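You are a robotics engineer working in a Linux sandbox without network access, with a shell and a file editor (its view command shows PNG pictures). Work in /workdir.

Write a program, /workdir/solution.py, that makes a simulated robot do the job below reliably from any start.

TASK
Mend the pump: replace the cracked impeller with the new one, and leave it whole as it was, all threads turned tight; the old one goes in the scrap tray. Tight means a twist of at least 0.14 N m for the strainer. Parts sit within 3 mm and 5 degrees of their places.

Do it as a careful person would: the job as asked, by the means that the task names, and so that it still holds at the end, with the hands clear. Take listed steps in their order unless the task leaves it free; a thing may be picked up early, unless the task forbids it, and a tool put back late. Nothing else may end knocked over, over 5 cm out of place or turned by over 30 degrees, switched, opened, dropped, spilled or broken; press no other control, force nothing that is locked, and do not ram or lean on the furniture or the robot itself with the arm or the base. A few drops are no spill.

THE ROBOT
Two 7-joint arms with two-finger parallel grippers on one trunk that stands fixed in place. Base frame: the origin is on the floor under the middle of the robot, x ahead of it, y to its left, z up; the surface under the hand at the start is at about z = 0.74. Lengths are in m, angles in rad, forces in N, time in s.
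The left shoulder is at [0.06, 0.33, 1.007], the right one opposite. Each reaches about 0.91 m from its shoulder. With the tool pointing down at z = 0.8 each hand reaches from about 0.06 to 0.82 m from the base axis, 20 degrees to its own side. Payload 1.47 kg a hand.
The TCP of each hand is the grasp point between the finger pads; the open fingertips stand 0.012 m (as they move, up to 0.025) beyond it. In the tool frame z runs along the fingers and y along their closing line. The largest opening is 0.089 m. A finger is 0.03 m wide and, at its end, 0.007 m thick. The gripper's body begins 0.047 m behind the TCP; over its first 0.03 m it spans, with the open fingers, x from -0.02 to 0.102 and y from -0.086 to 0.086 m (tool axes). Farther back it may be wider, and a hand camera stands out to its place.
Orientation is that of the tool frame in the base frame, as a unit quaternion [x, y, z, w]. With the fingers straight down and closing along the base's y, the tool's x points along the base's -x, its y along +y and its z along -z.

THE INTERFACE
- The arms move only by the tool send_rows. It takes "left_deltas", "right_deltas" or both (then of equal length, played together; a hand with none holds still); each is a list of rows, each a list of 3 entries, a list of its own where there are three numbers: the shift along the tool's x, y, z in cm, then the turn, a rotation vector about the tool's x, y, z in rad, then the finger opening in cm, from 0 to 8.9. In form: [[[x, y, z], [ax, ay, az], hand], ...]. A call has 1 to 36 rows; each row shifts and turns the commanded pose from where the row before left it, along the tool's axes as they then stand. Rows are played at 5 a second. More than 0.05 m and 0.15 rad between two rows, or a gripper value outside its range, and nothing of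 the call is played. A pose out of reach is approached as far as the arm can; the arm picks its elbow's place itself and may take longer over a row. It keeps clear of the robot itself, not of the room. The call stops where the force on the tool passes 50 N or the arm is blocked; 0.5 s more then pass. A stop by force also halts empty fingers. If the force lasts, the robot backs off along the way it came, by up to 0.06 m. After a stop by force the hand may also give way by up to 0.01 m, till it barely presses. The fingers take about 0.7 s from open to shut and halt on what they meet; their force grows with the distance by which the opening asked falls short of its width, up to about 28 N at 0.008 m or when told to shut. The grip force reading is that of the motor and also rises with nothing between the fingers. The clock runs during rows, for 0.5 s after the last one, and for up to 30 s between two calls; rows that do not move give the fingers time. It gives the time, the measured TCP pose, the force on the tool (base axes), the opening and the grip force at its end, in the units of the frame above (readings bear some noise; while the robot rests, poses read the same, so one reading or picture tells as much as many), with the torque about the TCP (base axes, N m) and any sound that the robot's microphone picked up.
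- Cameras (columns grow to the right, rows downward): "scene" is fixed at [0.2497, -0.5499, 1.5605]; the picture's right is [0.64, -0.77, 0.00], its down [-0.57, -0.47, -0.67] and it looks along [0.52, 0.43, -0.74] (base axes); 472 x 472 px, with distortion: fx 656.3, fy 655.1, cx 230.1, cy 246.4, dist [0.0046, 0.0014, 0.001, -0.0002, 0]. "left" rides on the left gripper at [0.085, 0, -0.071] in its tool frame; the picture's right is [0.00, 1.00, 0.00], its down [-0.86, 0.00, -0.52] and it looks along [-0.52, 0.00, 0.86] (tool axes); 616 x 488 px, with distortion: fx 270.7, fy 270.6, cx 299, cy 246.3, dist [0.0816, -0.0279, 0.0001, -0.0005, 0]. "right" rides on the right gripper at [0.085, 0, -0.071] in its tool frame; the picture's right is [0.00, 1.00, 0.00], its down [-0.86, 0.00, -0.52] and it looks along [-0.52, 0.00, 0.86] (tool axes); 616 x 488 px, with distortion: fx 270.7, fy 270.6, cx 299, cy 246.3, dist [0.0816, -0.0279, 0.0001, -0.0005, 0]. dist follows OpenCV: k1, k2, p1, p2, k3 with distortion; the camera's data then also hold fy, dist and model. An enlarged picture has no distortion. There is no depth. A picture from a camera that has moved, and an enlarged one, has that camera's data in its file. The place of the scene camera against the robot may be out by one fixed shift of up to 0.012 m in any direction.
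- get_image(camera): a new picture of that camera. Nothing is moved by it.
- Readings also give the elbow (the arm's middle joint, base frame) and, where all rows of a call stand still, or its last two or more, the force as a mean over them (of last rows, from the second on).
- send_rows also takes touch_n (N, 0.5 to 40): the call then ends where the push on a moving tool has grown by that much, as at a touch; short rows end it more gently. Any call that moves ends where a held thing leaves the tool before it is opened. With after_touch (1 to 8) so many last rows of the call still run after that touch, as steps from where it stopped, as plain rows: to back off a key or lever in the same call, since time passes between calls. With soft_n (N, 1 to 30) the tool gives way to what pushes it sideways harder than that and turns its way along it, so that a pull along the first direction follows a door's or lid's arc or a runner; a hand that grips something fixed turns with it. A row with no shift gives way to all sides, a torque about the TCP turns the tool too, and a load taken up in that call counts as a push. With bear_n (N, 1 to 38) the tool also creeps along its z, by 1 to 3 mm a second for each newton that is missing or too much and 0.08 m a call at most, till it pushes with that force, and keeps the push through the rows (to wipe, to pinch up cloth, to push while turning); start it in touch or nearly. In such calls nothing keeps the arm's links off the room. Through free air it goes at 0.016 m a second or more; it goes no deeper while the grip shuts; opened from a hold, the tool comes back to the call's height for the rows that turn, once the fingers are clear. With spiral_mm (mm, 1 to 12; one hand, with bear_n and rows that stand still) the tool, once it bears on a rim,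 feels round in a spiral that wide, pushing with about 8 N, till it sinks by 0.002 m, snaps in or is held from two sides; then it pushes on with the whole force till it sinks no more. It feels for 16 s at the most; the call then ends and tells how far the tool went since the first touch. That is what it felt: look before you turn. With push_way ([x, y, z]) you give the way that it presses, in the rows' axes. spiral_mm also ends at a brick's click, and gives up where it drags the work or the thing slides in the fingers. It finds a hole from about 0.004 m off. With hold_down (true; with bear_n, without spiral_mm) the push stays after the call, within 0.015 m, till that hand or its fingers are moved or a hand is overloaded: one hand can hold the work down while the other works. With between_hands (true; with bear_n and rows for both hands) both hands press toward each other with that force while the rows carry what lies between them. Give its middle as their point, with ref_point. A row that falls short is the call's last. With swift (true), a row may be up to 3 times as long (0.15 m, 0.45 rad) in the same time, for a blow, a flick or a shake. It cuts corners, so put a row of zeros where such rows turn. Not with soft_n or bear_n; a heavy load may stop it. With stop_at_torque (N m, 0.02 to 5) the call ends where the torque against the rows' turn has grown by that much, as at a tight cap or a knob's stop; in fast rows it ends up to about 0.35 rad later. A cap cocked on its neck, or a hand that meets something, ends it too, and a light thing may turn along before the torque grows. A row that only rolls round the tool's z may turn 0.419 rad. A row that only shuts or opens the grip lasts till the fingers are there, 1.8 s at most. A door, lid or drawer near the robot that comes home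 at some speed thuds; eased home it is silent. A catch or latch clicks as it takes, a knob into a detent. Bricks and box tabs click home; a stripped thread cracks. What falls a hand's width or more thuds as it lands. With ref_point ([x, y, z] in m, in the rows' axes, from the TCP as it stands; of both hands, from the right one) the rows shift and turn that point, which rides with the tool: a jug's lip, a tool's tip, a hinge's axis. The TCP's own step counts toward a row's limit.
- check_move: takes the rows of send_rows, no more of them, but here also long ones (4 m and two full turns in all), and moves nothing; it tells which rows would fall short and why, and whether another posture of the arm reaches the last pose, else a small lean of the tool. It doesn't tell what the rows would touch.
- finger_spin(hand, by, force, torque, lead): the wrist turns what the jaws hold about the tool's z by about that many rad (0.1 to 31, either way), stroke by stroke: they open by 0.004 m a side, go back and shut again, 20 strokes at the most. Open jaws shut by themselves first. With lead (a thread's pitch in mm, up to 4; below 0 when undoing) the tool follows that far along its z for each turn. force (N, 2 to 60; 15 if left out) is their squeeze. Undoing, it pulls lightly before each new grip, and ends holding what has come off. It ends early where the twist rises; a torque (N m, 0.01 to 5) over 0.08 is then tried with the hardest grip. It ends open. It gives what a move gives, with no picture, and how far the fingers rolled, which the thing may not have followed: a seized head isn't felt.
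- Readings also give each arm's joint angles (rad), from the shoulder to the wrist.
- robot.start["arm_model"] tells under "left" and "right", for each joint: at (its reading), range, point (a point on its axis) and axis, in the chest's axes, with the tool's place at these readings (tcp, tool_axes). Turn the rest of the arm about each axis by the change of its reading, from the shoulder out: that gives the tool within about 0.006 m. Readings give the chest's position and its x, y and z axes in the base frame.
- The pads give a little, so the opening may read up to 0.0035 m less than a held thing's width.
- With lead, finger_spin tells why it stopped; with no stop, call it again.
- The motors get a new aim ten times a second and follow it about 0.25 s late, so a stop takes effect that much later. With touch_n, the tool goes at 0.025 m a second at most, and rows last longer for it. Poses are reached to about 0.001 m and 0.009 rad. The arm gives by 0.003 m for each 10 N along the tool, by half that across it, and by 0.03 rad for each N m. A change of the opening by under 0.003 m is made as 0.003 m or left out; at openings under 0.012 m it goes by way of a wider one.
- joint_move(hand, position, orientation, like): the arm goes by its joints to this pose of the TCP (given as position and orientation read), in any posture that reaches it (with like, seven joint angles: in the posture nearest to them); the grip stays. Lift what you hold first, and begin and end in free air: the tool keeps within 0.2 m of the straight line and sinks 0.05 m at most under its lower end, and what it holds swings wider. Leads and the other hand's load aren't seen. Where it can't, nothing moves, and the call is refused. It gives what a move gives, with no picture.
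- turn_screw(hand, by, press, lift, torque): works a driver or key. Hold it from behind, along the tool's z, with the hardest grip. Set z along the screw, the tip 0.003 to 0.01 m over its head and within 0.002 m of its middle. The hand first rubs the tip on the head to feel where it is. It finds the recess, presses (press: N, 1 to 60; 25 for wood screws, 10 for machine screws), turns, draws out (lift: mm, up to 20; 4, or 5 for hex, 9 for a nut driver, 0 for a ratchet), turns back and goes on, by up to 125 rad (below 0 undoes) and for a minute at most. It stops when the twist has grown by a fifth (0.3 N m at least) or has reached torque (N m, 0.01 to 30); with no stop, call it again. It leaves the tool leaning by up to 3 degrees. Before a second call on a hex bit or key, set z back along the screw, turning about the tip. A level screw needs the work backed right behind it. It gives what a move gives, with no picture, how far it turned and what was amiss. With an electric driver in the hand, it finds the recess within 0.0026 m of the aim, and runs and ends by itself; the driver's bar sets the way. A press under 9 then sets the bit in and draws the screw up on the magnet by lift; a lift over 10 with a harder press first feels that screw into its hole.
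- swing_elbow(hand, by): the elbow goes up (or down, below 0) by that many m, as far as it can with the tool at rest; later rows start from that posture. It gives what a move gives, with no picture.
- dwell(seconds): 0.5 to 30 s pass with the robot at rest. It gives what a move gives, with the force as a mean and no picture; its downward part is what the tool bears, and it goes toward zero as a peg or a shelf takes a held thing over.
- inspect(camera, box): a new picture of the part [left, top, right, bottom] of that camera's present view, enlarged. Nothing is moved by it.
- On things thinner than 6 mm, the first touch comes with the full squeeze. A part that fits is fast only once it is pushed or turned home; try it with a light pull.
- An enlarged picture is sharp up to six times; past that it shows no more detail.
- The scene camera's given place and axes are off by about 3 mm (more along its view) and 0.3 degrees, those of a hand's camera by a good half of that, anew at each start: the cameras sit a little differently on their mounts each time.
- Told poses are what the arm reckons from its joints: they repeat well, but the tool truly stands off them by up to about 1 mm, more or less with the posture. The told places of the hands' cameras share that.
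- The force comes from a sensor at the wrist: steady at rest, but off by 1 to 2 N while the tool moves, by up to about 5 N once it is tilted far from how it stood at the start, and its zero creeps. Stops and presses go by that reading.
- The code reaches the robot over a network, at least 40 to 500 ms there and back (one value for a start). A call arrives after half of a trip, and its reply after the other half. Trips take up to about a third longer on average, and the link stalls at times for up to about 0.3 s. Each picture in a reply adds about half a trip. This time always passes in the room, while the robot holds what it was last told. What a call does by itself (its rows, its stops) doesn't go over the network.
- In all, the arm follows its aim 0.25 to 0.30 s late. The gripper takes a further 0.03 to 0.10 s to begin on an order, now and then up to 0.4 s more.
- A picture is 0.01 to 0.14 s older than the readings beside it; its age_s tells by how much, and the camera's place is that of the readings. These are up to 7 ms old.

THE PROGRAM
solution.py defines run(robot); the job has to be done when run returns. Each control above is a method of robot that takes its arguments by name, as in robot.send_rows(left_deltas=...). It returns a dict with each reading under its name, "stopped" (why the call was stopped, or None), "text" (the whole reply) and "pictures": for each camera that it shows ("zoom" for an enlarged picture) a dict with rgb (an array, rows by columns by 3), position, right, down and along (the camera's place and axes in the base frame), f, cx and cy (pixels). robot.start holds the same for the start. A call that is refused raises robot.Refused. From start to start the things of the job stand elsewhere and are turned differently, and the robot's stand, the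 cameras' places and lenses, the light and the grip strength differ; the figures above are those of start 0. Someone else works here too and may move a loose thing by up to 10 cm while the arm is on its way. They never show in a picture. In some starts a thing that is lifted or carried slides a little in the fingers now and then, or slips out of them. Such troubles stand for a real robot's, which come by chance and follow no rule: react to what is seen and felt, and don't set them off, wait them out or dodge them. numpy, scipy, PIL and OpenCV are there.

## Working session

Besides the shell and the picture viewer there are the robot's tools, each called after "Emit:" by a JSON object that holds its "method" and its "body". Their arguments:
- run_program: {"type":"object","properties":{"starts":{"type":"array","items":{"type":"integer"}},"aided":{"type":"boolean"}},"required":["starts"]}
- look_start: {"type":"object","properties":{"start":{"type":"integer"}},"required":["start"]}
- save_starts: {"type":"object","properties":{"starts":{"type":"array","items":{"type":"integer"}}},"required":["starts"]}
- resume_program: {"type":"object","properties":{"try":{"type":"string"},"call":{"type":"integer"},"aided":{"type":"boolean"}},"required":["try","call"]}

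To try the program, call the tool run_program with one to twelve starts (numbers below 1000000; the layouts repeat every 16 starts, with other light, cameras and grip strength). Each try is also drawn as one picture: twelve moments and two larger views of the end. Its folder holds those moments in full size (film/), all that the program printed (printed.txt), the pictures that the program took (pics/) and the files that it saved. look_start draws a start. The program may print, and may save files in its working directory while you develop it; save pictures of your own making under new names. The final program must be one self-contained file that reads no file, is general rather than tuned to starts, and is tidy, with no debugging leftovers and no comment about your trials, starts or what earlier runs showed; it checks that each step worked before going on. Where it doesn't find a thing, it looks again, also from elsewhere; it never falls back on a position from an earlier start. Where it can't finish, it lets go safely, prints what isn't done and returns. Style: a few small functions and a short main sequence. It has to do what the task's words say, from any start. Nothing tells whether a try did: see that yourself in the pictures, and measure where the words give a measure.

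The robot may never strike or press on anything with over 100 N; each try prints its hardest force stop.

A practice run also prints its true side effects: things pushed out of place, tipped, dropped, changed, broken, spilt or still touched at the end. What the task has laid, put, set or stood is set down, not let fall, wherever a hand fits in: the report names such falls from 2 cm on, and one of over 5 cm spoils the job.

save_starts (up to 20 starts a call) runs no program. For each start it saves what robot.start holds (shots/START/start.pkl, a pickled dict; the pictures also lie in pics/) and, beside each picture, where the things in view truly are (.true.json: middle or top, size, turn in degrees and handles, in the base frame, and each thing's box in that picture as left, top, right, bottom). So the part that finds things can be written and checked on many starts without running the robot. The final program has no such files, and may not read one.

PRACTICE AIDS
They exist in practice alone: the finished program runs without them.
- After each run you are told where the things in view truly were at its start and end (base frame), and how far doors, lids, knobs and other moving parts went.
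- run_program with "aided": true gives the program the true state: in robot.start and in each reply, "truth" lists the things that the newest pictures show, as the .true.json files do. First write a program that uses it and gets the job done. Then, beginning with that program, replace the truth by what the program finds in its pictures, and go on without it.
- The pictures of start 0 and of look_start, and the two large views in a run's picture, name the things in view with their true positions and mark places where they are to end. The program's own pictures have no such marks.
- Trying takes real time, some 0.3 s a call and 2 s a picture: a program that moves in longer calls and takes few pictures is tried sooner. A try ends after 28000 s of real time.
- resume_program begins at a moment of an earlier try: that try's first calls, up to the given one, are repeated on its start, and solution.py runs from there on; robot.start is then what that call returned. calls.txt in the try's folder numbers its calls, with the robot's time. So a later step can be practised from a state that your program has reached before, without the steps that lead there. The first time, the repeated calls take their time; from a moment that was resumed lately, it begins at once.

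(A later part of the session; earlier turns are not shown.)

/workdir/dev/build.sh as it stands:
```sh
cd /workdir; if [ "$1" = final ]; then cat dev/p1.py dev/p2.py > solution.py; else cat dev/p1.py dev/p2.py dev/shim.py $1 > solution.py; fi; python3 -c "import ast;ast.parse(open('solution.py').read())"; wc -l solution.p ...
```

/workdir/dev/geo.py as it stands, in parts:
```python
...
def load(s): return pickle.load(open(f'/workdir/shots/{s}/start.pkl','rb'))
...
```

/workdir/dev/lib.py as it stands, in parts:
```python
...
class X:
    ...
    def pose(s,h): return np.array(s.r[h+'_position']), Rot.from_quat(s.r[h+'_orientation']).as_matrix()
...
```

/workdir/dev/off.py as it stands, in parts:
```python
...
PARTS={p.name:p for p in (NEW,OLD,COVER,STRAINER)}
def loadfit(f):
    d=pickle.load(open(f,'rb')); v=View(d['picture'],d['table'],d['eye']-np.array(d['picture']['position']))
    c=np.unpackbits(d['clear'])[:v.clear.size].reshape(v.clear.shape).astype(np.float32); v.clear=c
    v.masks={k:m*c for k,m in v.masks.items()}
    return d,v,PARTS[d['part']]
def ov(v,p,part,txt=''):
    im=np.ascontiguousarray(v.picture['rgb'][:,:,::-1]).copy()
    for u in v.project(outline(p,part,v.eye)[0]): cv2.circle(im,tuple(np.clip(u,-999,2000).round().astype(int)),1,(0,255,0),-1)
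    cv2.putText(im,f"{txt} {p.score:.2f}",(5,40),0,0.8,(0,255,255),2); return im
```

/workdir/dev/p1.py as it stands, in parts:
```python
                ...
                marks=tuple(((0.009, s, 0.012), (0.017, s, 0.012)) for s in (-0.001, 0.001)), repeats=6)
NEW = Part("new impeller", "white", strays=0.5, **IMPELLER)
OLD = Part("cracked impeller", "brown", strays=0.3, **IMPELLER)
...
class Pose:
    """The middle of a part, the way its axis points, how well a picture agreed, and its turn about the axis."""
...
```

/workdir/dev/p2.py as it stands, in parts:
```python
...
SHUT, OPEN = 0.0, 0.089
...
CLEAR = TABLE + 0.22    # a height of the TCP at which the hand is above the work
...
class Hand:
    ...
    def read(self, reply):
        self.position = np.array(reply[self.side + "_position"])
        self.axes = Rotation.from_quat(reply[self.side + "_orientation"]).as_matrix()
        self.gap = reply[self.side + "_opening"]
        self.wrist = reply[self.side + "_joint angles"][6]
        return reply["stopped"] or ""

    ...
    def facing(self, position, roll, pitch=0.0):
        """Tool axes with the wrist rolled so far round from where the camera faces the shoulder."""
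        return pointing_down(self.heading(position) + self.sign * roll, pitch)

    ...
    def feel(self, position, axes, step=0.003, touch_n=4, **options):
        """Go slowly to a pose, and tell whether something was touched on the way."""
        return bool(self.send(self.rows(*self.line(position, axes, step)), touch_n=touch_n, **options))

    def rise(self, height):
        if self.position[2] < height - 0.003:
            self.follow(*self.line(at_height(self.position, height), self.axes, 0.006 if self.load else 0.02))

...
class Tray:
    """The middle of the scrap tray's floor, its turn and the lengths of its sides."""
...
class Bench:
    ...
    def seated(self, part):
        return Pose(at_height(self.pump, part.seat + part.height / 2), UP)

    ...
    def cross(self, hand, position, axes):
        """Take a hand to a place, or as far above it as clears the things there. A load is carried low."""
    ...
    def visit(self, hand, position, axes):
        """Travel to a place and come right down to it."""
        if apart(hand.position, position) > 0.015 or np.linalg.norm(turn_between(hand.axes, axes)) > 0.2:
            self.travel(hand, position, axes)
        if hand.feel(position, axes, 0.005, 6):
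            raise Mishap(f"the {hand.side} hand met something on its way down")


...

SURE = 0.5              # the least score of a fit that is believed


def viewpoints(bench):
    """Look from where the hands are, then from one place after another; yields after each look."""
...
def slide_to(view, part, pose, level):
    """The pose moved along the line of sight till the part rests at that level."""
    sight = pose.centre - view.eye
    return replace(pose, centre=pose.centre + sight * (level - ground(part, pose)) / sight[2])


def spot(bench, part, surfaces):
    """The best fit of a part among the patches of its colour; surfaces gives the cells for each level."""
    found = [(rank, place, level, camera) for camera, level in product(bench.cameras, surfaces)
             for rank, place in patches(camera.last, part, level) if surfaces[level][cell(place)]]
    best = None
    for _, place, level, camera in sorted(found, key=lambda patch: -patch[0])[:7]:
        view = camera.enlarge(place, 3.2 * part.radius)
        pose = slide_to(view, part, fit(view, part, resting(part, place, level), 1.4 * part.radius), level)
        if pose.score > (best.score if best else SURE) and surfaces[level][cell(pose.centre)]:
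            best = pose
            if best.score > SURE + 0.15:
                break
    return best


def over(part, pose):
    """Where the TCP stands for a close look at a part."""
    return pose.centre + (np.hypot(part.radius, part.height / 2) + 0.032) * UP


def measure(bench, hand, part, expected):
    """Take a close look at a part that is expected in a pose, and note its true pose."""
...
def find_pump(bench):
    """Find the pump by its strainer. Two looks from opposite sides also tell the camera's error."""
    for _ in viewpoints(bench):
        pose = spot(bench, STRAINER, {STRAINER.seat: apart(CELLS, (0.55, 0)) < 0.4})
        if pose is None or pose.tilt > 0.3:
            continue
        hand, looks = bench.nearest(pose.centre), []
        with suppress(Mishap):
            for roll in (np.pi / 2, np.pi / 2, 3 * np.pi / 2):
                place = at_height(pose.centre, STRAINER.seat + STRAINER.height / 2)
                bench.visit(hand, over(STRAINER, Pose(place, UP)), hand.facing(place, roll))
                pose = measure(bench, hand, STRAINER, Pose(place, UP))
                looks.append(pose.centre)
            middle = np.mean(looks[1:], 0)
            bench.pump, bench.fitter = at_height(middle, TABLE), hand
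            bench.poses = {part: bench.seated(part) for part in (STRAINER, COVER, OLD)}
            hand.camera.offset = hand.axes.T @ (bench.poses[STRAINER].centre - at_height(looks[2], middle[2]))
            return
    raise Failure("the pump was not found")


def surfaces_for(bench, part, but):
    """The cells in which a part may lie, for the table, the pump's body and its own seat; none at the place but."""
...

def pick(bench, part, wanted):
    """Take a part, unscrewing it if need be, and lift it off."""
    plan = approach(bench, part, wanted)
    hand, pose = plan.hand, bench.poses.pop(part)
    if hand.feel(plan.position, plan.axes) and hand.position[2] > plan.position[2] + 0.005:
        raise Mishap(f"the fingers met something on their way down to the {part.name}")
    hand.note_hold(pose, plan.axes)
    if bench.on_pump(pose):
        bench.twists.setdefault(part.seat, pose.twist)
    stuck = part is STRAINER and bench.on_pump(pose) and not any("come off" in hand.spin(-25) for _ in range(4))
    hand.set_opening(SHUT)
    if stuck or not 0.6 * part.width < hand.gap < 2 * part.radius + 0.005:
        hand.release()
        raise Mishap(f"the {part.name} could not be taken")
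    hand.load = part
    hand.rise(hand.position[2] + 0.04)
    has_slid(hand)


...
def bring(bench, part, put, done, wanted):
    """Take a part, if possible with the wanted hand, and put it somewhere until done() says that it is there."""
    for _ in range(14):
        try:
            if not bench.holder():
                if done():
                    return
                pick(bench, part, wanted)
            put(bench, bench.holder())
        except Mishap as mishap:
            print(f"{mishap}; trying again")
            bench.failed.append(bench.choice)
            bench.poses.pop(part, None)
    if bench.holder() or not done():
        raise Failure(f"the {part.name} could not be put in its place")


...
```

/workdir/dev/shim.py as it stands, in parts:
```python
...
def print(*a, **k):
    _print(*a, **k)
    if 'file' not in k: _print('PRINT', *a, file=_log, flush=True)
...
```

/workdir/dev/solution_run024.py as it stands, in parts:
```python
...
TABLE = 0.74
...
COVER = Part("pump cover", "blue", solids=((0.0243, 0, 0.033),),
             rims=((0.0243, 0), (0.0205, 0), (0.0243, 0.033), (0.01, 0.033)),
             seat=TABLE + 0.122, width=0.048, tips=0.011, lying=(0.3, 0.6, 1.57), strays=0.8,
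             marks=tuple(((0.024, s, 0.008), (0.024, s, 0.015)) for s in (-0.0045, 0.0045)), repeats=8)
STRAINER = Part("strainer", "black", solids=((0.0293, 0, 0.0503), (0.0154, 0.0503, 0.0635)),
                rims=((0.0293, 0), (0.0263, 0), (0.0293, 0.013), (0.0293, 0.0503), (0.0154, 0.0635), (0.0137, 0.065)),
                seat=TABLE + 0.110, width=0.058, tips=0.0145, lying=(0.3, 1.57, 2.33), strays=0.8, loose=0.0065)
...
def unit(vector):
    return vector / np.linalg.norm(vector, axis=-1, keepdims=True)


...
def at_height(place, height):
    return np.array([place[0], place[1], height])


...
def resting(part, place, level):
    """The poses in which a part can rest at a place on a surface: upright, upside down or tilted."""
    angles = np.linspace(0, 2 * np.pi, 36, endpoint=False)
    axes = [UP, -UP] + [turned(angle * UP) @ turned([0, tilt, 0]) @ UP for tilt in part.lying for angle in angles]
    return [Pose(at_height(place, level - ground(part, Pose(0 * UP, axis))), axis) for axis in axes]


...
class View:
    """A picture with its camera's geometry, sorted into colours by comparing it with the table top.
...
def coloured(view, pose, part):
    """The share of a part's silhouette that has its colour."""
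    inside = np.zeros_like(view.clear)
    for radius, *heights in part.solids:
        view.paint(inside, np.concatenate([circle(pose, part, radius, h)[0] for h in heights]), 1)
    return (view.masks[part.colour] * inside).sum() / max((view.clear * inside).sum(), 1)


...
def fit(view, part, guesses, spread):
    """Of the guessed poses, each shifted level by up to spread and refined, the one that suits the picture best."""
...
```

```bash
cd /workdir && cat dev/off.py; cat > dev/t9.py <<'EOF'
exec(open('/workdir/dev/off.py').read())
import json
from PIL import Image
P='runs/025_start1002/pics/'
def pic(n):
    d=json.load(open(P+n+'.json')); d['rgb']=np.array(Image.open(P+n+'.png').convert('RGB')); return d
tl=View(pic('000_left')).table_rgb; tr=View(pic('000_right')).table_rgb
place=np.array([0.761,-0.446,0.772]); ims=[]
for n,t in (('213_zoom',tr),('247_zoom',tl),('248_zoom',tr)):
    v=View(pic(n),t)
    p=fit(v,STRAINER,resting(STRAINER,place,TABLE),1.4*STRAINER.radius); q=slide_to(v,STRAINER,p,TABLE)
    print(n,p.score,coloured(v,p,STRAINER),q.centre,p.axis,abs(p.axis@unit(p.centre-v.eye)))
    ims.append(cv2.resize(ov(v,p,STRAINER,n),(616,488)))
cv2.imwrite('dev/m.png',np.hstack(ims))
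EOF
python3 dev/t9.py
```

```text
import pickle,glob,sys,time,numpy as np,cv2
exec(open('/workdir/dev/p1.py').read())
np.set_printoptions(precision=1,suppress=True,linewidth=200)
PARTS={p.name:p for p in (NEW,OLD,COVER,STRAINER)}
def loadfit(f):
    d=pickle.load(open(f,'rb')); v=View(d['picture'],d['table'],d['eye']-np.array(d['picture']['position']))
    c=np.unpackbits(d['clear'])[:v.clear.size].reshape(v.clear.shape).astype(np.float32); v.clear=c
    v.masks={k:m*c for k,m in v.masks.items()}
    return d,v,PARTS[d['part']]
def ov(v,p,part,txt=''):
    im=np.ascontiguousarray(v.picture['rgb'][:,:,::-1]).copy()
    for u in v.project(outline(p,part,v.eye)[0]): cv2.circle(im,tuple(np.clip(u,-999,2000).round().astype(int)),1,(0,255,0),-1)
    cv2.putText(im,f"{txt} {p.score:.2f}",(5,40),0,0.8,(0,255,255),2); return imTraceback (most recent call last):
  File "/workdir/dev/t9.py", line 11, in <module>
    p=fit(v,STRAINER,resting(STRAINER,place,TABLE),1.4*STRAINER.radius); q=slide_to(v,STRAINER,p,TABLE)
                                                                           ^^^^^^^^
NameError: name 'slide_to' is not defined
```

View /workdir/dev/m.png

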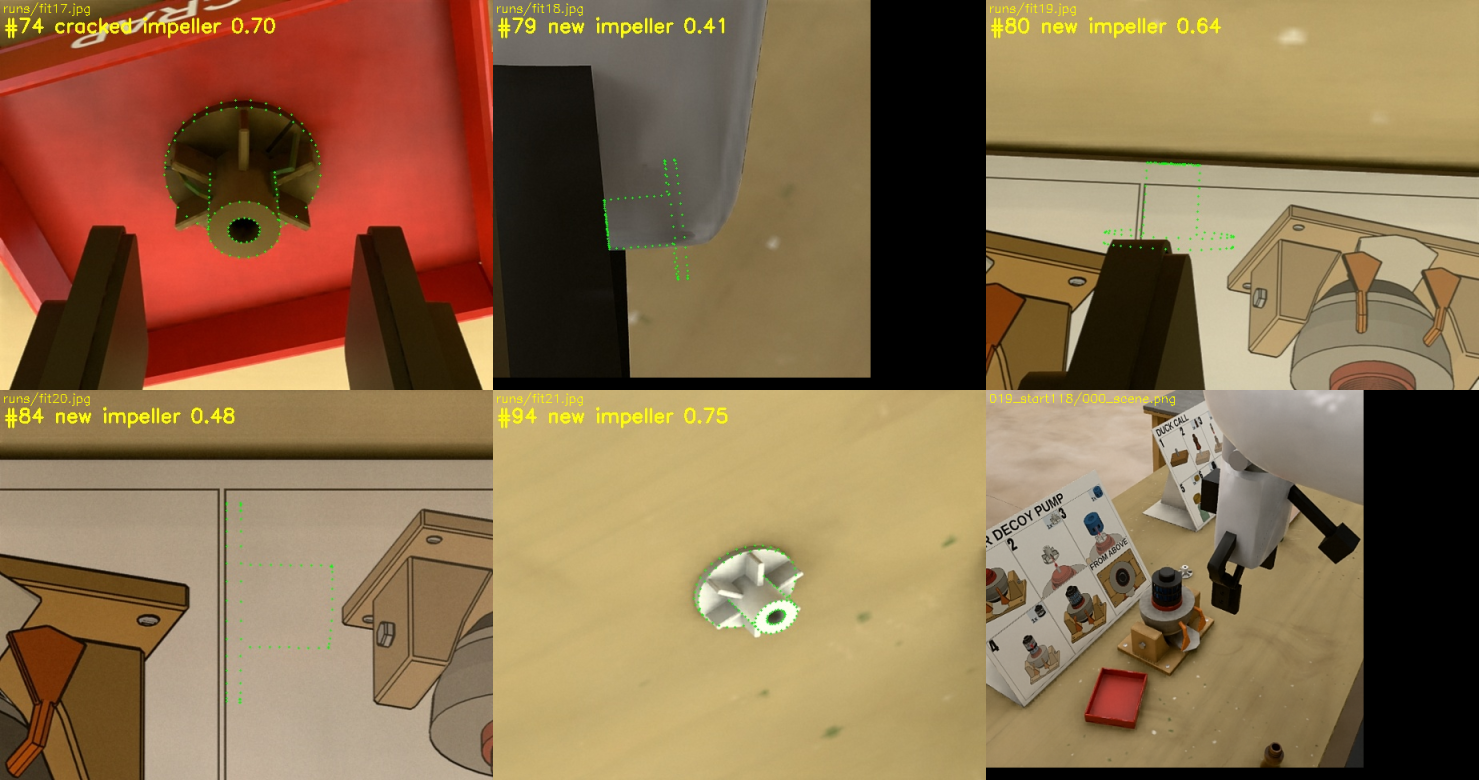

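```bash
cd /workdir && sed -i "1a exec(open('/workdir/dev/p2.py').read()); np.set_printoptions(precision=3)" dev/t9.py && python3 dev/t9.py
```

```text
213_zoom 0.41685687315791187 0.6115457 [ 0.759 -0.444  0.77 ] [0.666 0.746 0.011] 0.03480300699701978
247_zoom 0.3934667953870055 0.53662604 [ 0.766 -0.448  0.77 ] [0.639 0.769 0.019] 0.025480596682054532
248_zoom 0.5586348240779612 0.71332276 [ 0.76  -0.445  0.77 ] [0.664 0.747 0.015] 0.3556103997901297
```

View /workdir/dev/m.png

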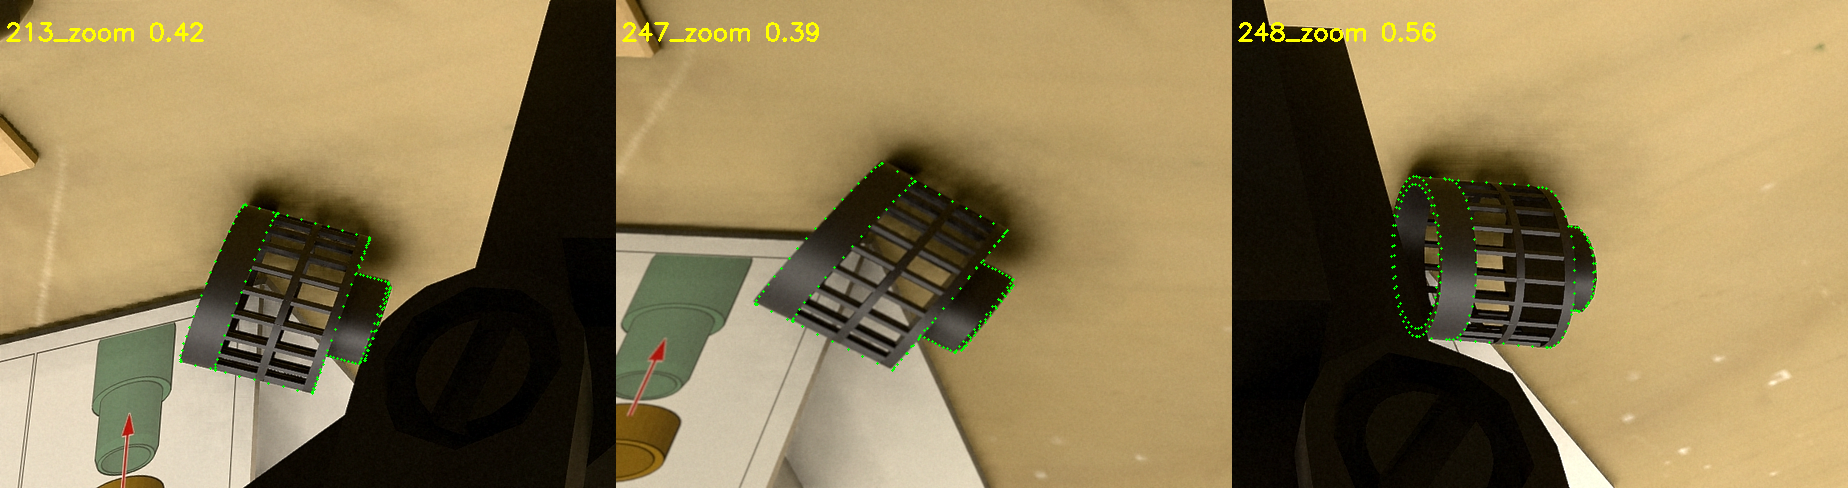

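```bash
cd /workdir && cat > dev/t10.py <<'EOF'
src=open('/workdir/dev/off.py').read().replace("open('/workdir/dev/p1.py').read()","open('/workdir/dev/p1.py').read().replace(' * min(1.0, 0.6 + 2 * facing)','')")
exec(src)
from multiprocessing import Pool
import os
def job(f):
    d=pickle.load(open(f,'rb'))
    if d['part']=='new impeller' or abs(d['spread']-0.002)<1e-9 or abs(d['spread']-0.015)<1e-9: return None
    c,a,s=d['found']
    part=PARTS[d['part']]
    isspot=abs(d['spread']-1.4*part.radius)<0.0003 and abs(d['spread']-0.025)>1e-9
    if not isspot and s>0.6: return None
    d,v,part=loadfit(f)
    p=fit(v,part,[Pose(*g) for g in d['guesses']],d['spread'])
    t=d['truth']; 
    err=np.linalg.norm(np.cross(np.array(t['centre'])-v.eye,unit(p.centre-v.eye))) if t else 9
    return f,part.name,isspot,p.score,abs(p.axis@unit(p.centre-v.eye)),err
fs=sorted(sum((glob.glob(f'runs/0{r}_*/fit*.pkl') for r in (17,18,19,20,21,22,23)),[]))
print(len(fs),os.cpu_count())
with Pool(os.cpu_count()) as pool: R=[r for r in pool.map(job,fs,8) if r]
print(len(R))
for r in R:
    if r[3]>0.45 and r[4]<0.2: print(r[0],r[1],'spot' if r[2] else 'meas','raw %.2f facing %.2f err %.3f'%r[3:])
EOF
OMP_NUM_THREADS=1 timeout 560 python3 dev/t10.py
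```

```text
2288 2
280
runs/017_start102/fit23.pkl cracked impeller spot raw 0.47 facing 0.01 err 0.250
runs/017_start102/fit37.pkl cracked impeller spot raw 0.57 facing 0.01 err 0.237
runs/017_start104/fit66.pkl strainer spot raw 0.55 facing 0.05 err 0.272
runs/017_start104/fit67.pkl strainer spot raw 0.46 facing 0.03 err 0.391
runs/019_start112/fit28.pkl pump cover spot raw 0.82 facing 0.06 err 0.002
runs/021_start128/fit90.pkl strainer spot raw 0.64 facing 0.08 err 0.193
runs/021_start129/fit33.pkl pump cover spot raw 0.80 facing 0.15 err 0.001
runs/023_start143/fit12.pkl pump cover spot raw 0.56 facing 0.02 err 0.506
runs/023_start144/fit137.pkl strainer meas raw 0.78 facing 0.05 err 0.001
runs/023_start146/fit17.pkl cracked impeller spot raw 0.50 facing 0.01 err 0.022
runs/023_start146/fit18.pkl cracked impeller spot raw 0.54 facing 0.01 err 0.112
runs/023_start146/fit20.pkl cracked impeller spot raw 0.53 facing 0.01 err 0.115
runs/023_start147/fit32.pkl pump cover spot raw 0.74 facing 0.05 err 0.000
runs/023_start148/fit20.pkl cracked impeller spot raw 0.52 facing 0.01 err 0.236
runs/023_start148/fit24.pkl cracked impeller spot raw 0.50 facing 0.01 err 0.236
runs/023_start148/fit25.pkl cracked impeller spot raw 0.54 facing 0.04 err 0.005
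runs/023_start148/fit29.pkl cracked impeller spot raw 0.45 facing 0.03 err 0.211
runs/023_start148/fit30.pkl cracked impeller spot raw 0.46 facing 0.01 err 0.216
runs/023_start148/fit31.pkl cracked impeller spot raw 0.51 facing 0.01 err 0.006
runs/023_start148/fit33.pkl cracked impeller spot raw 0.54 facing 0.03 err 0.342
runs/023_start148/fit37.pkl cracked impeller spot raw 0.46 facing 0.01 err 0.216
runs/023_start148/fit38.pkl cracked impeller spot raw 0.56 facing 0.01 err 0.009
runs/023_start148/fit41.pkl cracked impeller spot raw 0.47 facing 0.01 err 0.216
runs/023_start148/fit48.pkl cracked impeller spot raw 0.47 facing 0.01 err 0.284
runs/023_start148/fit49.pkl cracked impeller spot raw 0.45 facing 0.01 err 0.358
runs/023_start148/fit50.pkl cracked impeller spot raw 0.46 facing 0.01 err 0.380
runs/023_start148/fit51.pkl cracked impeller spot raw 0.51 facing 0.01 err 0.236
```

```bash
cd /workdir && python3 - <<'EOF'
s=open('dev/p2.py').read()
def rep(a,b):
    global s
    assert s.count(a)==1,(a,s.count(a))
    s=s.replace(a,b)
rep('''SURE = 0.5              # the least score of a fit that is believed
''','''SURE = 0.5              # the least score of a fit that is believed
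DOUBTFUL = 0.35         # the least score that is worth a closer look when nothing better is found
''')
rep('''def spot(bench, part, surfaces):''','''def spot(bench, part, surfaces, least=SURE):''')
rep('''(best.score if best else SURE)''','''(best.score if best else least)''')
rep('''    for _ in viewpoints(bench):
        if pose := spot(bench, part, surfaces_for(bench, part, but=pose.centre if pose else (0, 0))):
''','''    for least in (least for least in (SURE, DOUBTFUL) for _ in viewpoints(bench)):
        if pose := spot(bench, part, surfaces_for(bench, part, but=pose.centre if pose else (0, 0)), least):
''')
open('dev/p2.py','w').write(s)
EOF
cat > dev/resume.py <<'EOF'

def get_ready(bench):
    bench.pump = np.array([0.62, -0.09, TABLE]); bench.fitter = bench.hands[1]
    bench.tray = Tray(np.array([0.678, 0.12, 0.744]), 0.0, (0.09, 0.12))
    h = bench.fitter; h.opening = h.gap; h.rise(CLEAR); h.opening = OPEN; looks = []
    for roll in (np.pi / 2, 3 * np.pi / 2):
        bench.visit(h, over(COVER, bench.seated(COVER)), h.facing(bench.pump, roll))
        looks.append(measure(bench, h, COVER, bench.seated(COVER)).centre)
    m = np.mean(looks, 0); bench.pump = at_height(m, TABLE)
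    h.camera.offset = h.axes.T @ (bench.seated(COVER).centre - at_height(looks[1], m[2]))
    bench.twists[COVER.seat] = measure(bench, h, COVER, bench.seated(COVER)).twist
    bench.whereabouts[STRAINER] = np.array([0.56, -0.17, 0.9]); h.opening = 0.025
def take_off(*a): pass
def throw_out(*a): pass
_put_on = put_on
def put_on(bench, part):
    if part is COVER: _put_on(bench, part)
_run2 = run
def run(robot):
    class R:
        def __getattr__(s, n): return getattr(robot, n)
    r = R(); r.start = dict(robot.start); r.start['pictures'] = {c: robot.get_image(camera=c)['pictures'][c] for c in ('left', 'right', 'scene')}
    _run2(r)
EOF
sh dev/build.sh dev/resume.py; sed -n 168,186p runs/025_start1002/calls.txt | tr '\n' ';'
```

```text
1156 solution.py
168 486.6 s send_rows;169 487.1 s get_image;170 487.6 s inspect;171 490.5 s send_rows;172 491.9 s send_rows;173 493.6 s send_rows;174 494.2 s get_image;175 494.8 s get_image;176 495.4 s get_image;177 496.5 s inspect;178 502.7 s inspect;179 509.5 s send_rows;180 512.3 s send_rows;181 512.7 s get_image;182 513.4 s get_image;183 514.0 s get_image;184 515.1 s inspect;185 520.9 s inspect;186 533.0 s send_rows;
```

Emit:
{"method": "resume_program", "body": {"try": "025_start1002", "call": 173, "aided": true}}

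```text
start 1002: the program ran to its end; ended at 1920 s after 406 calls; force stops 0; side effects: none; picture: runs/026_start1002/film.png
truly, at the start (base frame, m): new impeller middle [0.604, -0.221, 0.751], turned 23.0 degrees; pump cover middle [0.62, -0.09, 0.878], turned -90.0 degrees; strainer middle [0.62, -0.09, 0.883], turned -90.0 degrees; scrap tray top [0.678, 0.12, 0.744], turned -90.0 degrees; call insert middle [0.315, 0.07, 0.771], turned -86.0 degrees
truly, at the end (base frame, m): new impeller middle [0.62, -0.09, 0.879], turned -91.0 degrees; pump cover middle [0.621, -0.09, 0.878], turned -91.0 degrees; strainer middle [0.498, -0.37, 0.772], turned -154.0 degrees; cracked impeller middle [0.681, 0.113, 0.755], turned -54.0 degrees; scrap tray top [0.678, 0.12, 0.744], turned -90.0 degrees; scrap tray middle [0.678, 0.12, 0.751], turned -90.0 degrees; leaflet middle [0.923, -0.053, 0.873], turned -103.0 degrees; call insert middle [0.315, 0.07, 0.771], turned -86.0 degrees
the fingers met something on their way down to the strainer; trying again
the fingers met something on their way down to the strainer; trying again
the fingers met something on their way down to the strainer; trying again
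the fingers met something on their way down to the strainer; trying again
the fingers met something on their way down to the strainer; trying again
the fingers met something on their way down to the strainer; trying again
the fingers met something on their way down to the strainer; trying again
the fingers met something on their way down to the strainer; trying again
the fingers met something on their way down to the strainer; trying again
the fingers met something on their way down to the strainer; trying again
the fingers met something on their way down to the strainer; trying again
the fingers met something on their way down to the strainer; trying again
the strainer has slid in the fingers
Stopped, as the strainer could not be put in its place. Not done: screw the strainer on.
```

```bash
cd /workdir && grep -n "truth.*strainer\|STOP\|PRINT\|set_aside" runs/026_start1002/log.txt | cut -c1-200 | sed 's/q=\[[^]]*\]//' | tail -60
```

```text
4:    truth #1 strainer [0.761, -0.446, 0.769] yaw=138.0 tilt=90 z=[0.732, 0.807]
87:#124 t=1010 close_up>pick>feel r p=[ 0.7618 -0.4458  0.8063] yaw=-132 tilt=0.1 F=[ 0.  -0.5 -0.4] op=0.0825 gf=0.1  STOP stopped in row 16 (right hand): the fo
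88:PRINT the fingers met something on their way down to the strainer; trying again
101:#143 t=1064 close_up>pick>feel r p=[ 0.7581 -0.45    0.7994] yaw=-132 tilt=25.1 F=[ 0.2 -0.1 -0.7] op=0.0825 gf=0.0  STOP stopped in row 18 (right hand): the 
102:PRINT the fingers met something on their way down to the strainer; trying again
117:#164 t=1137 close_up>pick>feel r p=[ 0.7621 -0.4461  0.8026] yaw=48 tilt=0.2 F=[ 0.1 -0.7 -0.9] op=0.0825 gf=0.0  STOP stopped in row 17 (right hand): the for
118:PRINT the fingers met something on their way down to the strainer; trying again
131:#183 t=1197 close_up>pick>feel r p=[ 0.7629 -0.4461  0.8006] yaw=-132 tilt=0.3 F=[ 0.  -0.6 -0.9] op=0.0825 gf=0.1  STOP stopped in row 17 (right hand): the f
132:PRINT the fingers met something on their way down to the strainer; trying again
145:#202 t=1254 close_up>pick>feel r p=[ 0.7568 -0.4505  0.7907] yaw=-132 tilt=25.0 F=[-0.1 -0.3 -0.2] op=0.0825 gf=0.1  STOP stopped in row 22 (right hand): the 
146:PRINT the fingers met something on their way down to the strainer; trying again
164:#226 t=1350 close_up>pick>feel r p=[ 0.7586 -0.4498  0.7918] yaw=48 tilt=25.5 F=[ 0.2 -0.8 -0.7] op=0.0825 gf=0.1  STOP stopped in row 20 (right hand): the fo
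165:PRINT the fingers met something on their way down to the strainer; trying again
180:#247 t=1420 close_up>pick>feel r p=[ 0.7605 -0.4471  0.7939] yaw=48 tilt=0.2 F=[ 0.  -0.4 -0.6] op=0.0825 gf=0.1  STOP stopped in row 20 (right hand): the for
181:PRINT the fingers met something on their way down to the strainer; trying again
194:#266 t=1480 close_up>pick>feel r p=[ 0.7614 -0.4463  0.7919] yaw=-132 tilt=0.2 F=[-0.1 -0.8 -0.2] op=0.0825 gf=0.0  STOP stopped in row 20 (right hand): the f
195:PRINT the fingers met something on their way down to the strainer; trying again
208:#285 t=1540 close_up>pick>feel r p=[ 0.7576 -0.452   0.7847] yaw=-132 tilt=25.3 F=[ 0.1 -0.4 -0.2] op=0.0825 gf=0.1  STOP stopped in row 23 (right hand): the 
209:PRINT the fingers met something on their way down to the strainer; trying again
224:#306 t=1614 close_up>pick>feel r p=[ 0.7562 -0.4528  0.7813] yaw=48 tilt=25.5 F=[ 0.1 -0.1 -0.1] op=0.0825 gf=0.0  STOP stopped in row 25 (right hand): the fo
225:PRINT the fingers met something on their way down to the strainer; trying again
240:#327 t=1684 close_up>pick>feel r p=[ 0.76   -0.4472  0.7847] yaw=48 tilt=0.1 F=[ 0.5 -0.4 -0.1] op=0.0825 gf=0.1  STOP stopped in row 23 (right hand): the for
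241:PRINT the fingers met something on their way down to the strainer; trying again
254:#346 t=1748 close_up>pick>feel r p=[ 0.7618 -0.447   0.7836] yaw=-132 tilt=0.0 F=[ 0.3 -0.1  0.1] op=0.0825 gf=0.1  STOP stopped in row 23 (right hand): the f
255:PRINT the fingers met something on their way down to the strainer; trying again
270:    truth #366 strainer [0.762, -0.446, 0.771] yaw=138.0 tilt=90 z=[0.733, 0.808]
272:    truth #367 strainer [0.762, -0.445, 0.81] yaw=138.0 tilt=90 z=[0.773, 0.848]
273:    truth #368 strainer [0.762, -0.445, 0.811] yaw=138.0 tilt=90 z=[0.774, 0.848]
276:PRINT the strainer has slid in the fingers
277:#370 t=1828 close_up>screw_on>mount>set_aside>cross>rise r p=[ 0.7558 -0.4523  1.0289] yaw=-132 tilt=25.2 F=[ 0.8 -0.2 -0.7] op=0.0576 gf=27.6   
278:    truth #370 strainer [0.761, -0.447, 1.025] yaw=138.0 tilt=90 z=[0.988, 1.062]
279:#371 t=1830 close_up>screw_on>mount>set_aside>cross>rise r p=[ 0.7556 -0.4527  1.0579] yaw=-132 tilt=25.1 F=[ 0.7 -0.1 -1.1] op=0.0576 gf=27.5   
280:    truth #371 strainer [0.761, -0.447, 1.054] yaw=138.0 tilt=90 z=[1.017, 1.091]
281:#372 t=1835 close_up>screw_on>mount>set_aside>cross r p=[ 0.5009 -0.3809  0.8114] yaw=-126 tilt=57.6 F=[ 1.4  0.2 -0.7] op=0.0576 gf=28.0   
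282:    truth #372 strainer [0.506, -0.374, 0.813] yaw=-160.0 tilt=58 z=[0.764, 0.861]
283:#373 t=1839 close_up>screw_on>mount>set_aside>put_down>feel r p=[ 0.5003 -0.3818  0.7809] yaw=-126 tilt=57.1 F=[ 1.3  0.1 -0.2] op=0.0576 gf=27.8  STOP stoppe
284:    truth #373 strainer [0.506, -0.375, 0.782] yaw=-161.0 tilt=58 z=[0.733, 0.831]
285:#374 t=1841 close_up>screw_on>mount>set_aside>put_down>let_go>release r p=[ 0.5003 -0.3817  0.7809] yaw=-126 tilt=57.1 F=[ 1.2  0.3 -0.4] op=0.0796 gf=0.0   
286:    truth #374 strainer [0.498, -0.373, 0.769] yaw=142.0 tilt=90 z=[0.729, 0.809]
287:#375 t=1842 close_up>screw_on>mount>set_aside>put_down>let_go>rise r p=[ 0.4998 -0.3815  0.8477] yaw=-126 tilt=56.9 F=[ 1.2  0.2 -0.4] op=0.0796 gf=0.1   
298:    truth #388 strainer [0.498, -0.373, 0.769] yaw=141.0 tilt=90 z=[0.729, 0.809]
300:    truth #389 strainer [0.499, -0.373, 0.808] yaw=141.0 tilt=91 z=[0.769, 0.848]
303:#392 t=1890 close_up>screw_on>mount>set_aside>cross r p=[ 0.4974 -0.3685  0.82  ] yaw=-125 tilt=57.5 F=[ 1.2  0.5 -0.5] op=0.0576 gf=28.0   
304:    truth #392 strainer [0.5, -0.364, 0.811] yaw=-156.0 tilt=7 z=[0.773, 0.848]
305:#393 t=1895 close_up>screw_on>mount>set_aside>put_down>feel r p=[ 0.4975 -0.369   0.7854] yaw=-125 tilt=57.5 F=[ 1.4 -0.2  0.3] op=0.0576 gf=27.5  STOP stoppe
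306:    truth #393 strainer [0.501, -0.365, 0.776] yaw=-156.0 tilt=8 z=[0.739, 0.814]
307:#394 t=1897 close_up>screw_on>mount>set_aside>put_down>let_go>release r p=[ 0.4974 -0.3688  0.7854] yaw=-125 tilt=57.4 F=[ 1.4  0.2 -0.4] op=0.0796 gf=0.1   
308:    truth #394 strainer [0.498, -0.37, 0.772] yaw=-154.0 tilt=0 z=[0.74, 0.805]
309:#395 t=1898 close_up>screw_on>mount>set_aside>put_down>let_go>rise r p=[ 0.4972 -0.3688  0.8477] yaw=-125 tilt=57.3 F=[ 1.3  0.4 -0.5] op=0.0796 gf=0.1   
315:PRINT Stopped, as the strainer could not be put in its place. Not done: screw the strainer on.
```

View /workdir/runs/026_start1002/film.png

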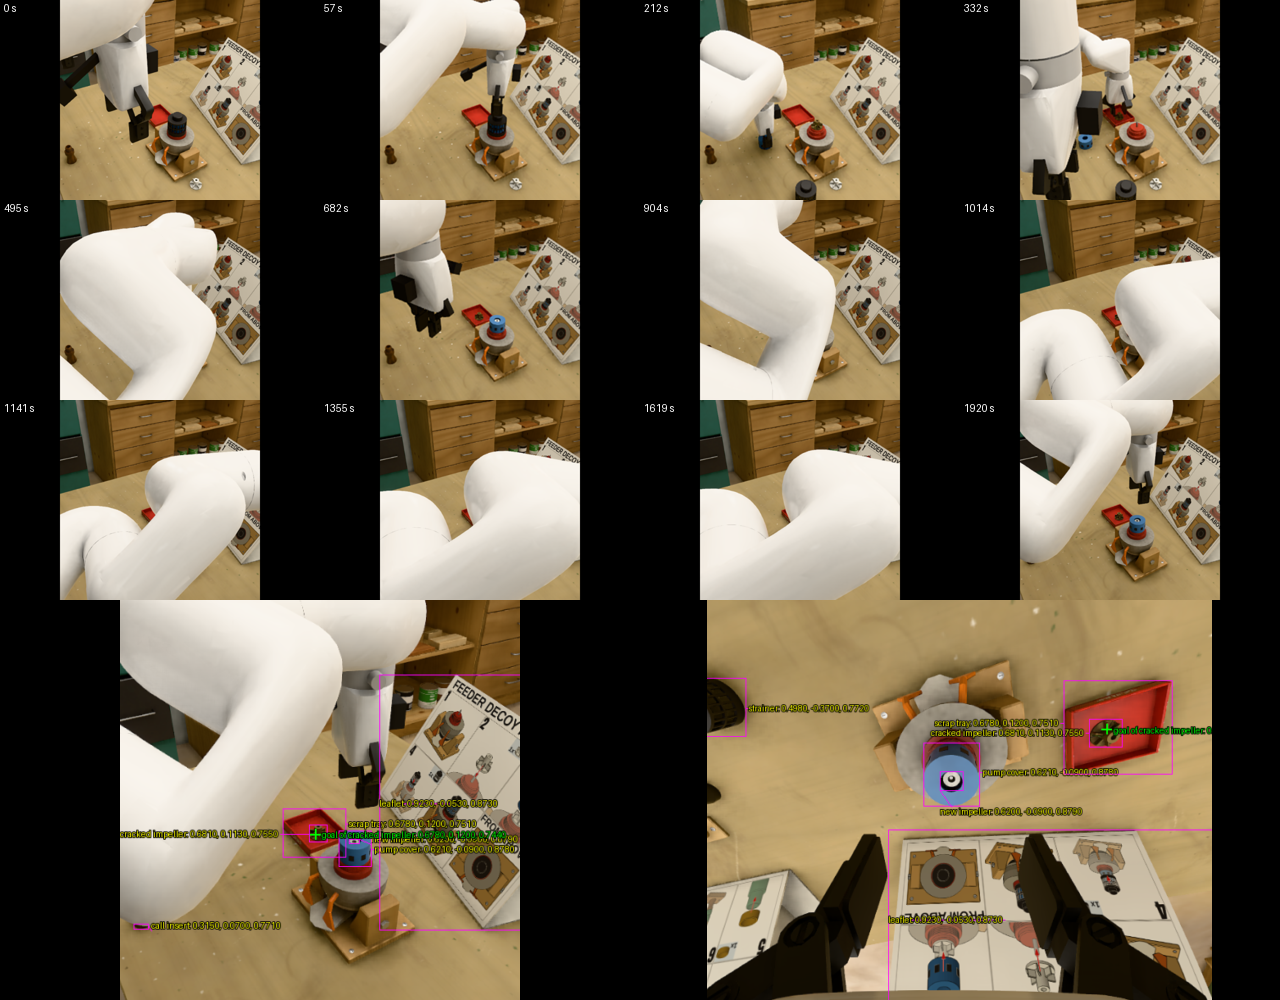

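```bash
cd /workdir && python3 - <<'EOF'
s=open('dev/p2.py').read()
def rep(a,b):
    global s
    assert s.count(a)==1,(a,s.count(a))
    s=s.replace(a,b)
rep('''def pick(bench, part, wanted):''','''def reach_down(hand, plan):
    """Lower the fingers to a grasp, giving way to what they meet beside the part; tells whether they got there."""
    enough = plan.position[2] + 0.005
    if hand.feel(plan.position, plan.axes) and hand.position[2] > enough:
        hand.feel(at_height(hand.position, plan.position[2]), plan.axes, 0.001, 6, soft_n=1)
    return hand.position[2] <= enough


def pick(bench, part, wanted):''')
rep('''    if hand.feel(plan.position, plan.axes) and hand.position[2] > plan.position[2] + 0.005:
        raise''','''    if not reach_down(hand, plan):
        raise''')
rep('for _ in range(14):','for _ in range(20):')
open('dev/p2.py','w').write(s)
EOF
sh dev/build.sh dev/resume.py
```

```text
1164 solution.py
```

Emit:
{"method": "resume_program", "body": {"try": "025_start1002", "call": 173, "aided": true}}

```text
start 1002: the program ran to its end; ended at 1411 s after 187 calls; force stops 0; side effects: none; picture: runs/027_start1002/film.png
truly, at the start (base frame, m): new impeller middle [0.604, -0.221, 0.751], turned 23.0 degrees; pump cover middle [0.62, -0.09, 0.878], turned -90.0 degrees; strainer middle [0.62, -0.09, 0.883], turned -90.0 degrees; scrap tray top [0.678, 0.12, 0.744], turned -90.0 degrees; call insert middle [0.315, 0.07, 0.771], turned -86.0 degrees
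truly, at the end (base frame, m): new impeller middle [0.62, -0.09, 0.879], turned -91.0 degrees; pump cover middle [0.621, -0.09, 0.878], turned -91.0 degrees; strainer middle [0.62, -0.09, 0.883], turned -122.0 degrees; cracked impeller middle [0.681, 0.113, 0.755], turned -54.0 degrees; scrap tray top [0.678, 0.12, 0.744], turned -90.0 degrees; scrap tray middle [0.678, 0.12, 0.751], turned -90.0 degrees; leaflet middle [0.923, -0.053, 0.873], turned -103.0 degrees; call insert middle [0.315, 0.07, 0.771], turned -86.0 degrees
The pump is mended.
```

```bash
cd /workdir && grep -n "truth.*strainer\|reach_down\|PRINT" runs/027_start1002/log.txt | cut -c1-190 | sed 's/q=\[[^]]*\]//' | head -40
```

```text
4:    truth #1 strainer [0.761, -0.446, 0.769] yaw=138.0 tilt=90 z=[0.732, 0.807]
95:#137 t=1197 close_up>pick>reach_down>feel r p=[ 0.7606 -0.4452  0.8032] yaw=-132 tilt=0.5 F=[ 0.4 -0.3 -0.9] op=0.0825 gf=0.1  STOP stopped in row 16
96:#138 t=1205 close_up>pick>reach_down>feel r p=[ 0.7554 -0.4429  0.771 ] yaw=-132 tilt=1.4 F=[ 0.5 -0.5 -1. ] op=0.0825 gf=0.0   
98:    truth #139 strainer [0.757, -0.442, 0.769] yaw=140.0 tilt=89 z=[0.733, 0.805]
100:    truth #140 strainer [0.757, -0.442, 0.809] yaw=140.0 tilt=89 z=[0.773, 0.845]
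101:    truth #141 strainer [0.757, -0.441, 0.809] yaw=140.0 tilt=89 z=[0.773, 0.845]
102:    truth #142 strainer [0.757, -0.441, 0.808] yaw=140.0 tilt=89 z=[0.772, 0.844]
106:    truth #143 strainer [0.757, -0.439, 1.025] yaw=146.0 tilt=86 z=[0.984, 1.066]
108:    truth #144 strainer [0.757, -0.439, 1.055] yaw=148.0 tilt=84 z=[1.012, 1.097]
110:    truth #145 strainer [0.505, -0.376, 0.813] yaw=-149.0 tilt=34 z=[0.766, 0.861]
112:    truth #146 strainer [0.505, -0.377, 0.783] yaw=-153.0 tilt=34 z=[0.735, 0.831]
114:    truth #147 strainer [0.494, -0.396, 0.772] yaw=-145.0 tilt=0 z=[0.74, 0.805]
124:#160 t=1266 close_up>pick>reach_down>feel r p=[ 0.4952 -0.3961  0.7749] yaw=-60 tilt=0.5 F=[ 0.2 -0.7 -0.8] op=0.0821 gf=0.0   
126:    truth #161 strainer [0.495, -0.396, 0.772] yaw=-145.0 tilt=0 z=[0.74, 0.805]
128:    truth #162 strainer [0.495, -0.396, 0.812] yaw=-145.0 tilt=0 z=[0.78, 0.845]
129:    truth #164 strainer [0.495, -0.395, 0.812] yaw=-145.0 tilt=0 z=[0.78, 0.845]
133:    truth #165 strainer [0.62, -0.091, 0.946] yaw=-125.0 tilt=1 z=[0.913, 0.979]
137:    truth #168 strainer [0.62, -0.09, 0.946] yaw=-124.0 tilt=1 z=[0.913, 0.979]
139:    truth #169 strainer [0.621, -0.09, 0.91] yaw=-124.0 tilt=1 z=[0.877, 0.943]
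141:    truth #170 strainer [0.62, -0.09, 0.889] yaw=-124.0 tilt=0 z=[0.856, 0.921]
149:    truth #178 strainer [0.62, -0.09, 0.883] yaw=-86.0 tilt=0 z=[0.85, 0.915]
151:    truth #179 strainer [0.62, -0.09, 0.883] yaw=-122.0 tilt=0 z=[0.85, 0.915]
155:PRINT The pump is mended.
```

```bash
cd /workdir && cat dev/drops.py | head -40; sh dev/build.sh dev/drops.py
```

```text
# ======== development only: my own test drops ========
_rng = {}
_send = Hand.send
def _dropping(self, rows, **options):
    if 'r' not in _rng: _rng['r'] = np.random.default_rng(int(abs(np.sum(self.robot.start['right_position'])) * 1e5) + SEED); _rng['n'] = 0
    if self.load and not options and len(rows) > 2 and _rng['n'] < MAXDROPS:
        hits = np.flatnonzero(_rng['r'].random(len(rows)) < P_DROP)
        if len(hits):
            i = hits[0]; _rng['n'] += 1
            rr = [[(100 * a).tolist(), b.tolist(), 0.0] for a, b in rows[:i + 2]][-36:] if i < 34 else None
            if rr:
                for r in rr[i:]: r[2] = round(min(100 * self.gap + 1.0, 8.9), 2)
                self.read(self.robot.send_rows(**{self.side + "_deltas": rr}))
                _w('INJECTED DROP')
                _send(self, [(np.zeros(3), np.zeros(3))])
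                rest = rows[i + 2:]
                return _send(self, rest) if rest else ''
    return _send(self, rows, **options)
Hand.send = _dropping
SEED, P_DROP, MAXDROPS = 3, 0.015, 2
1163 solution.py
```

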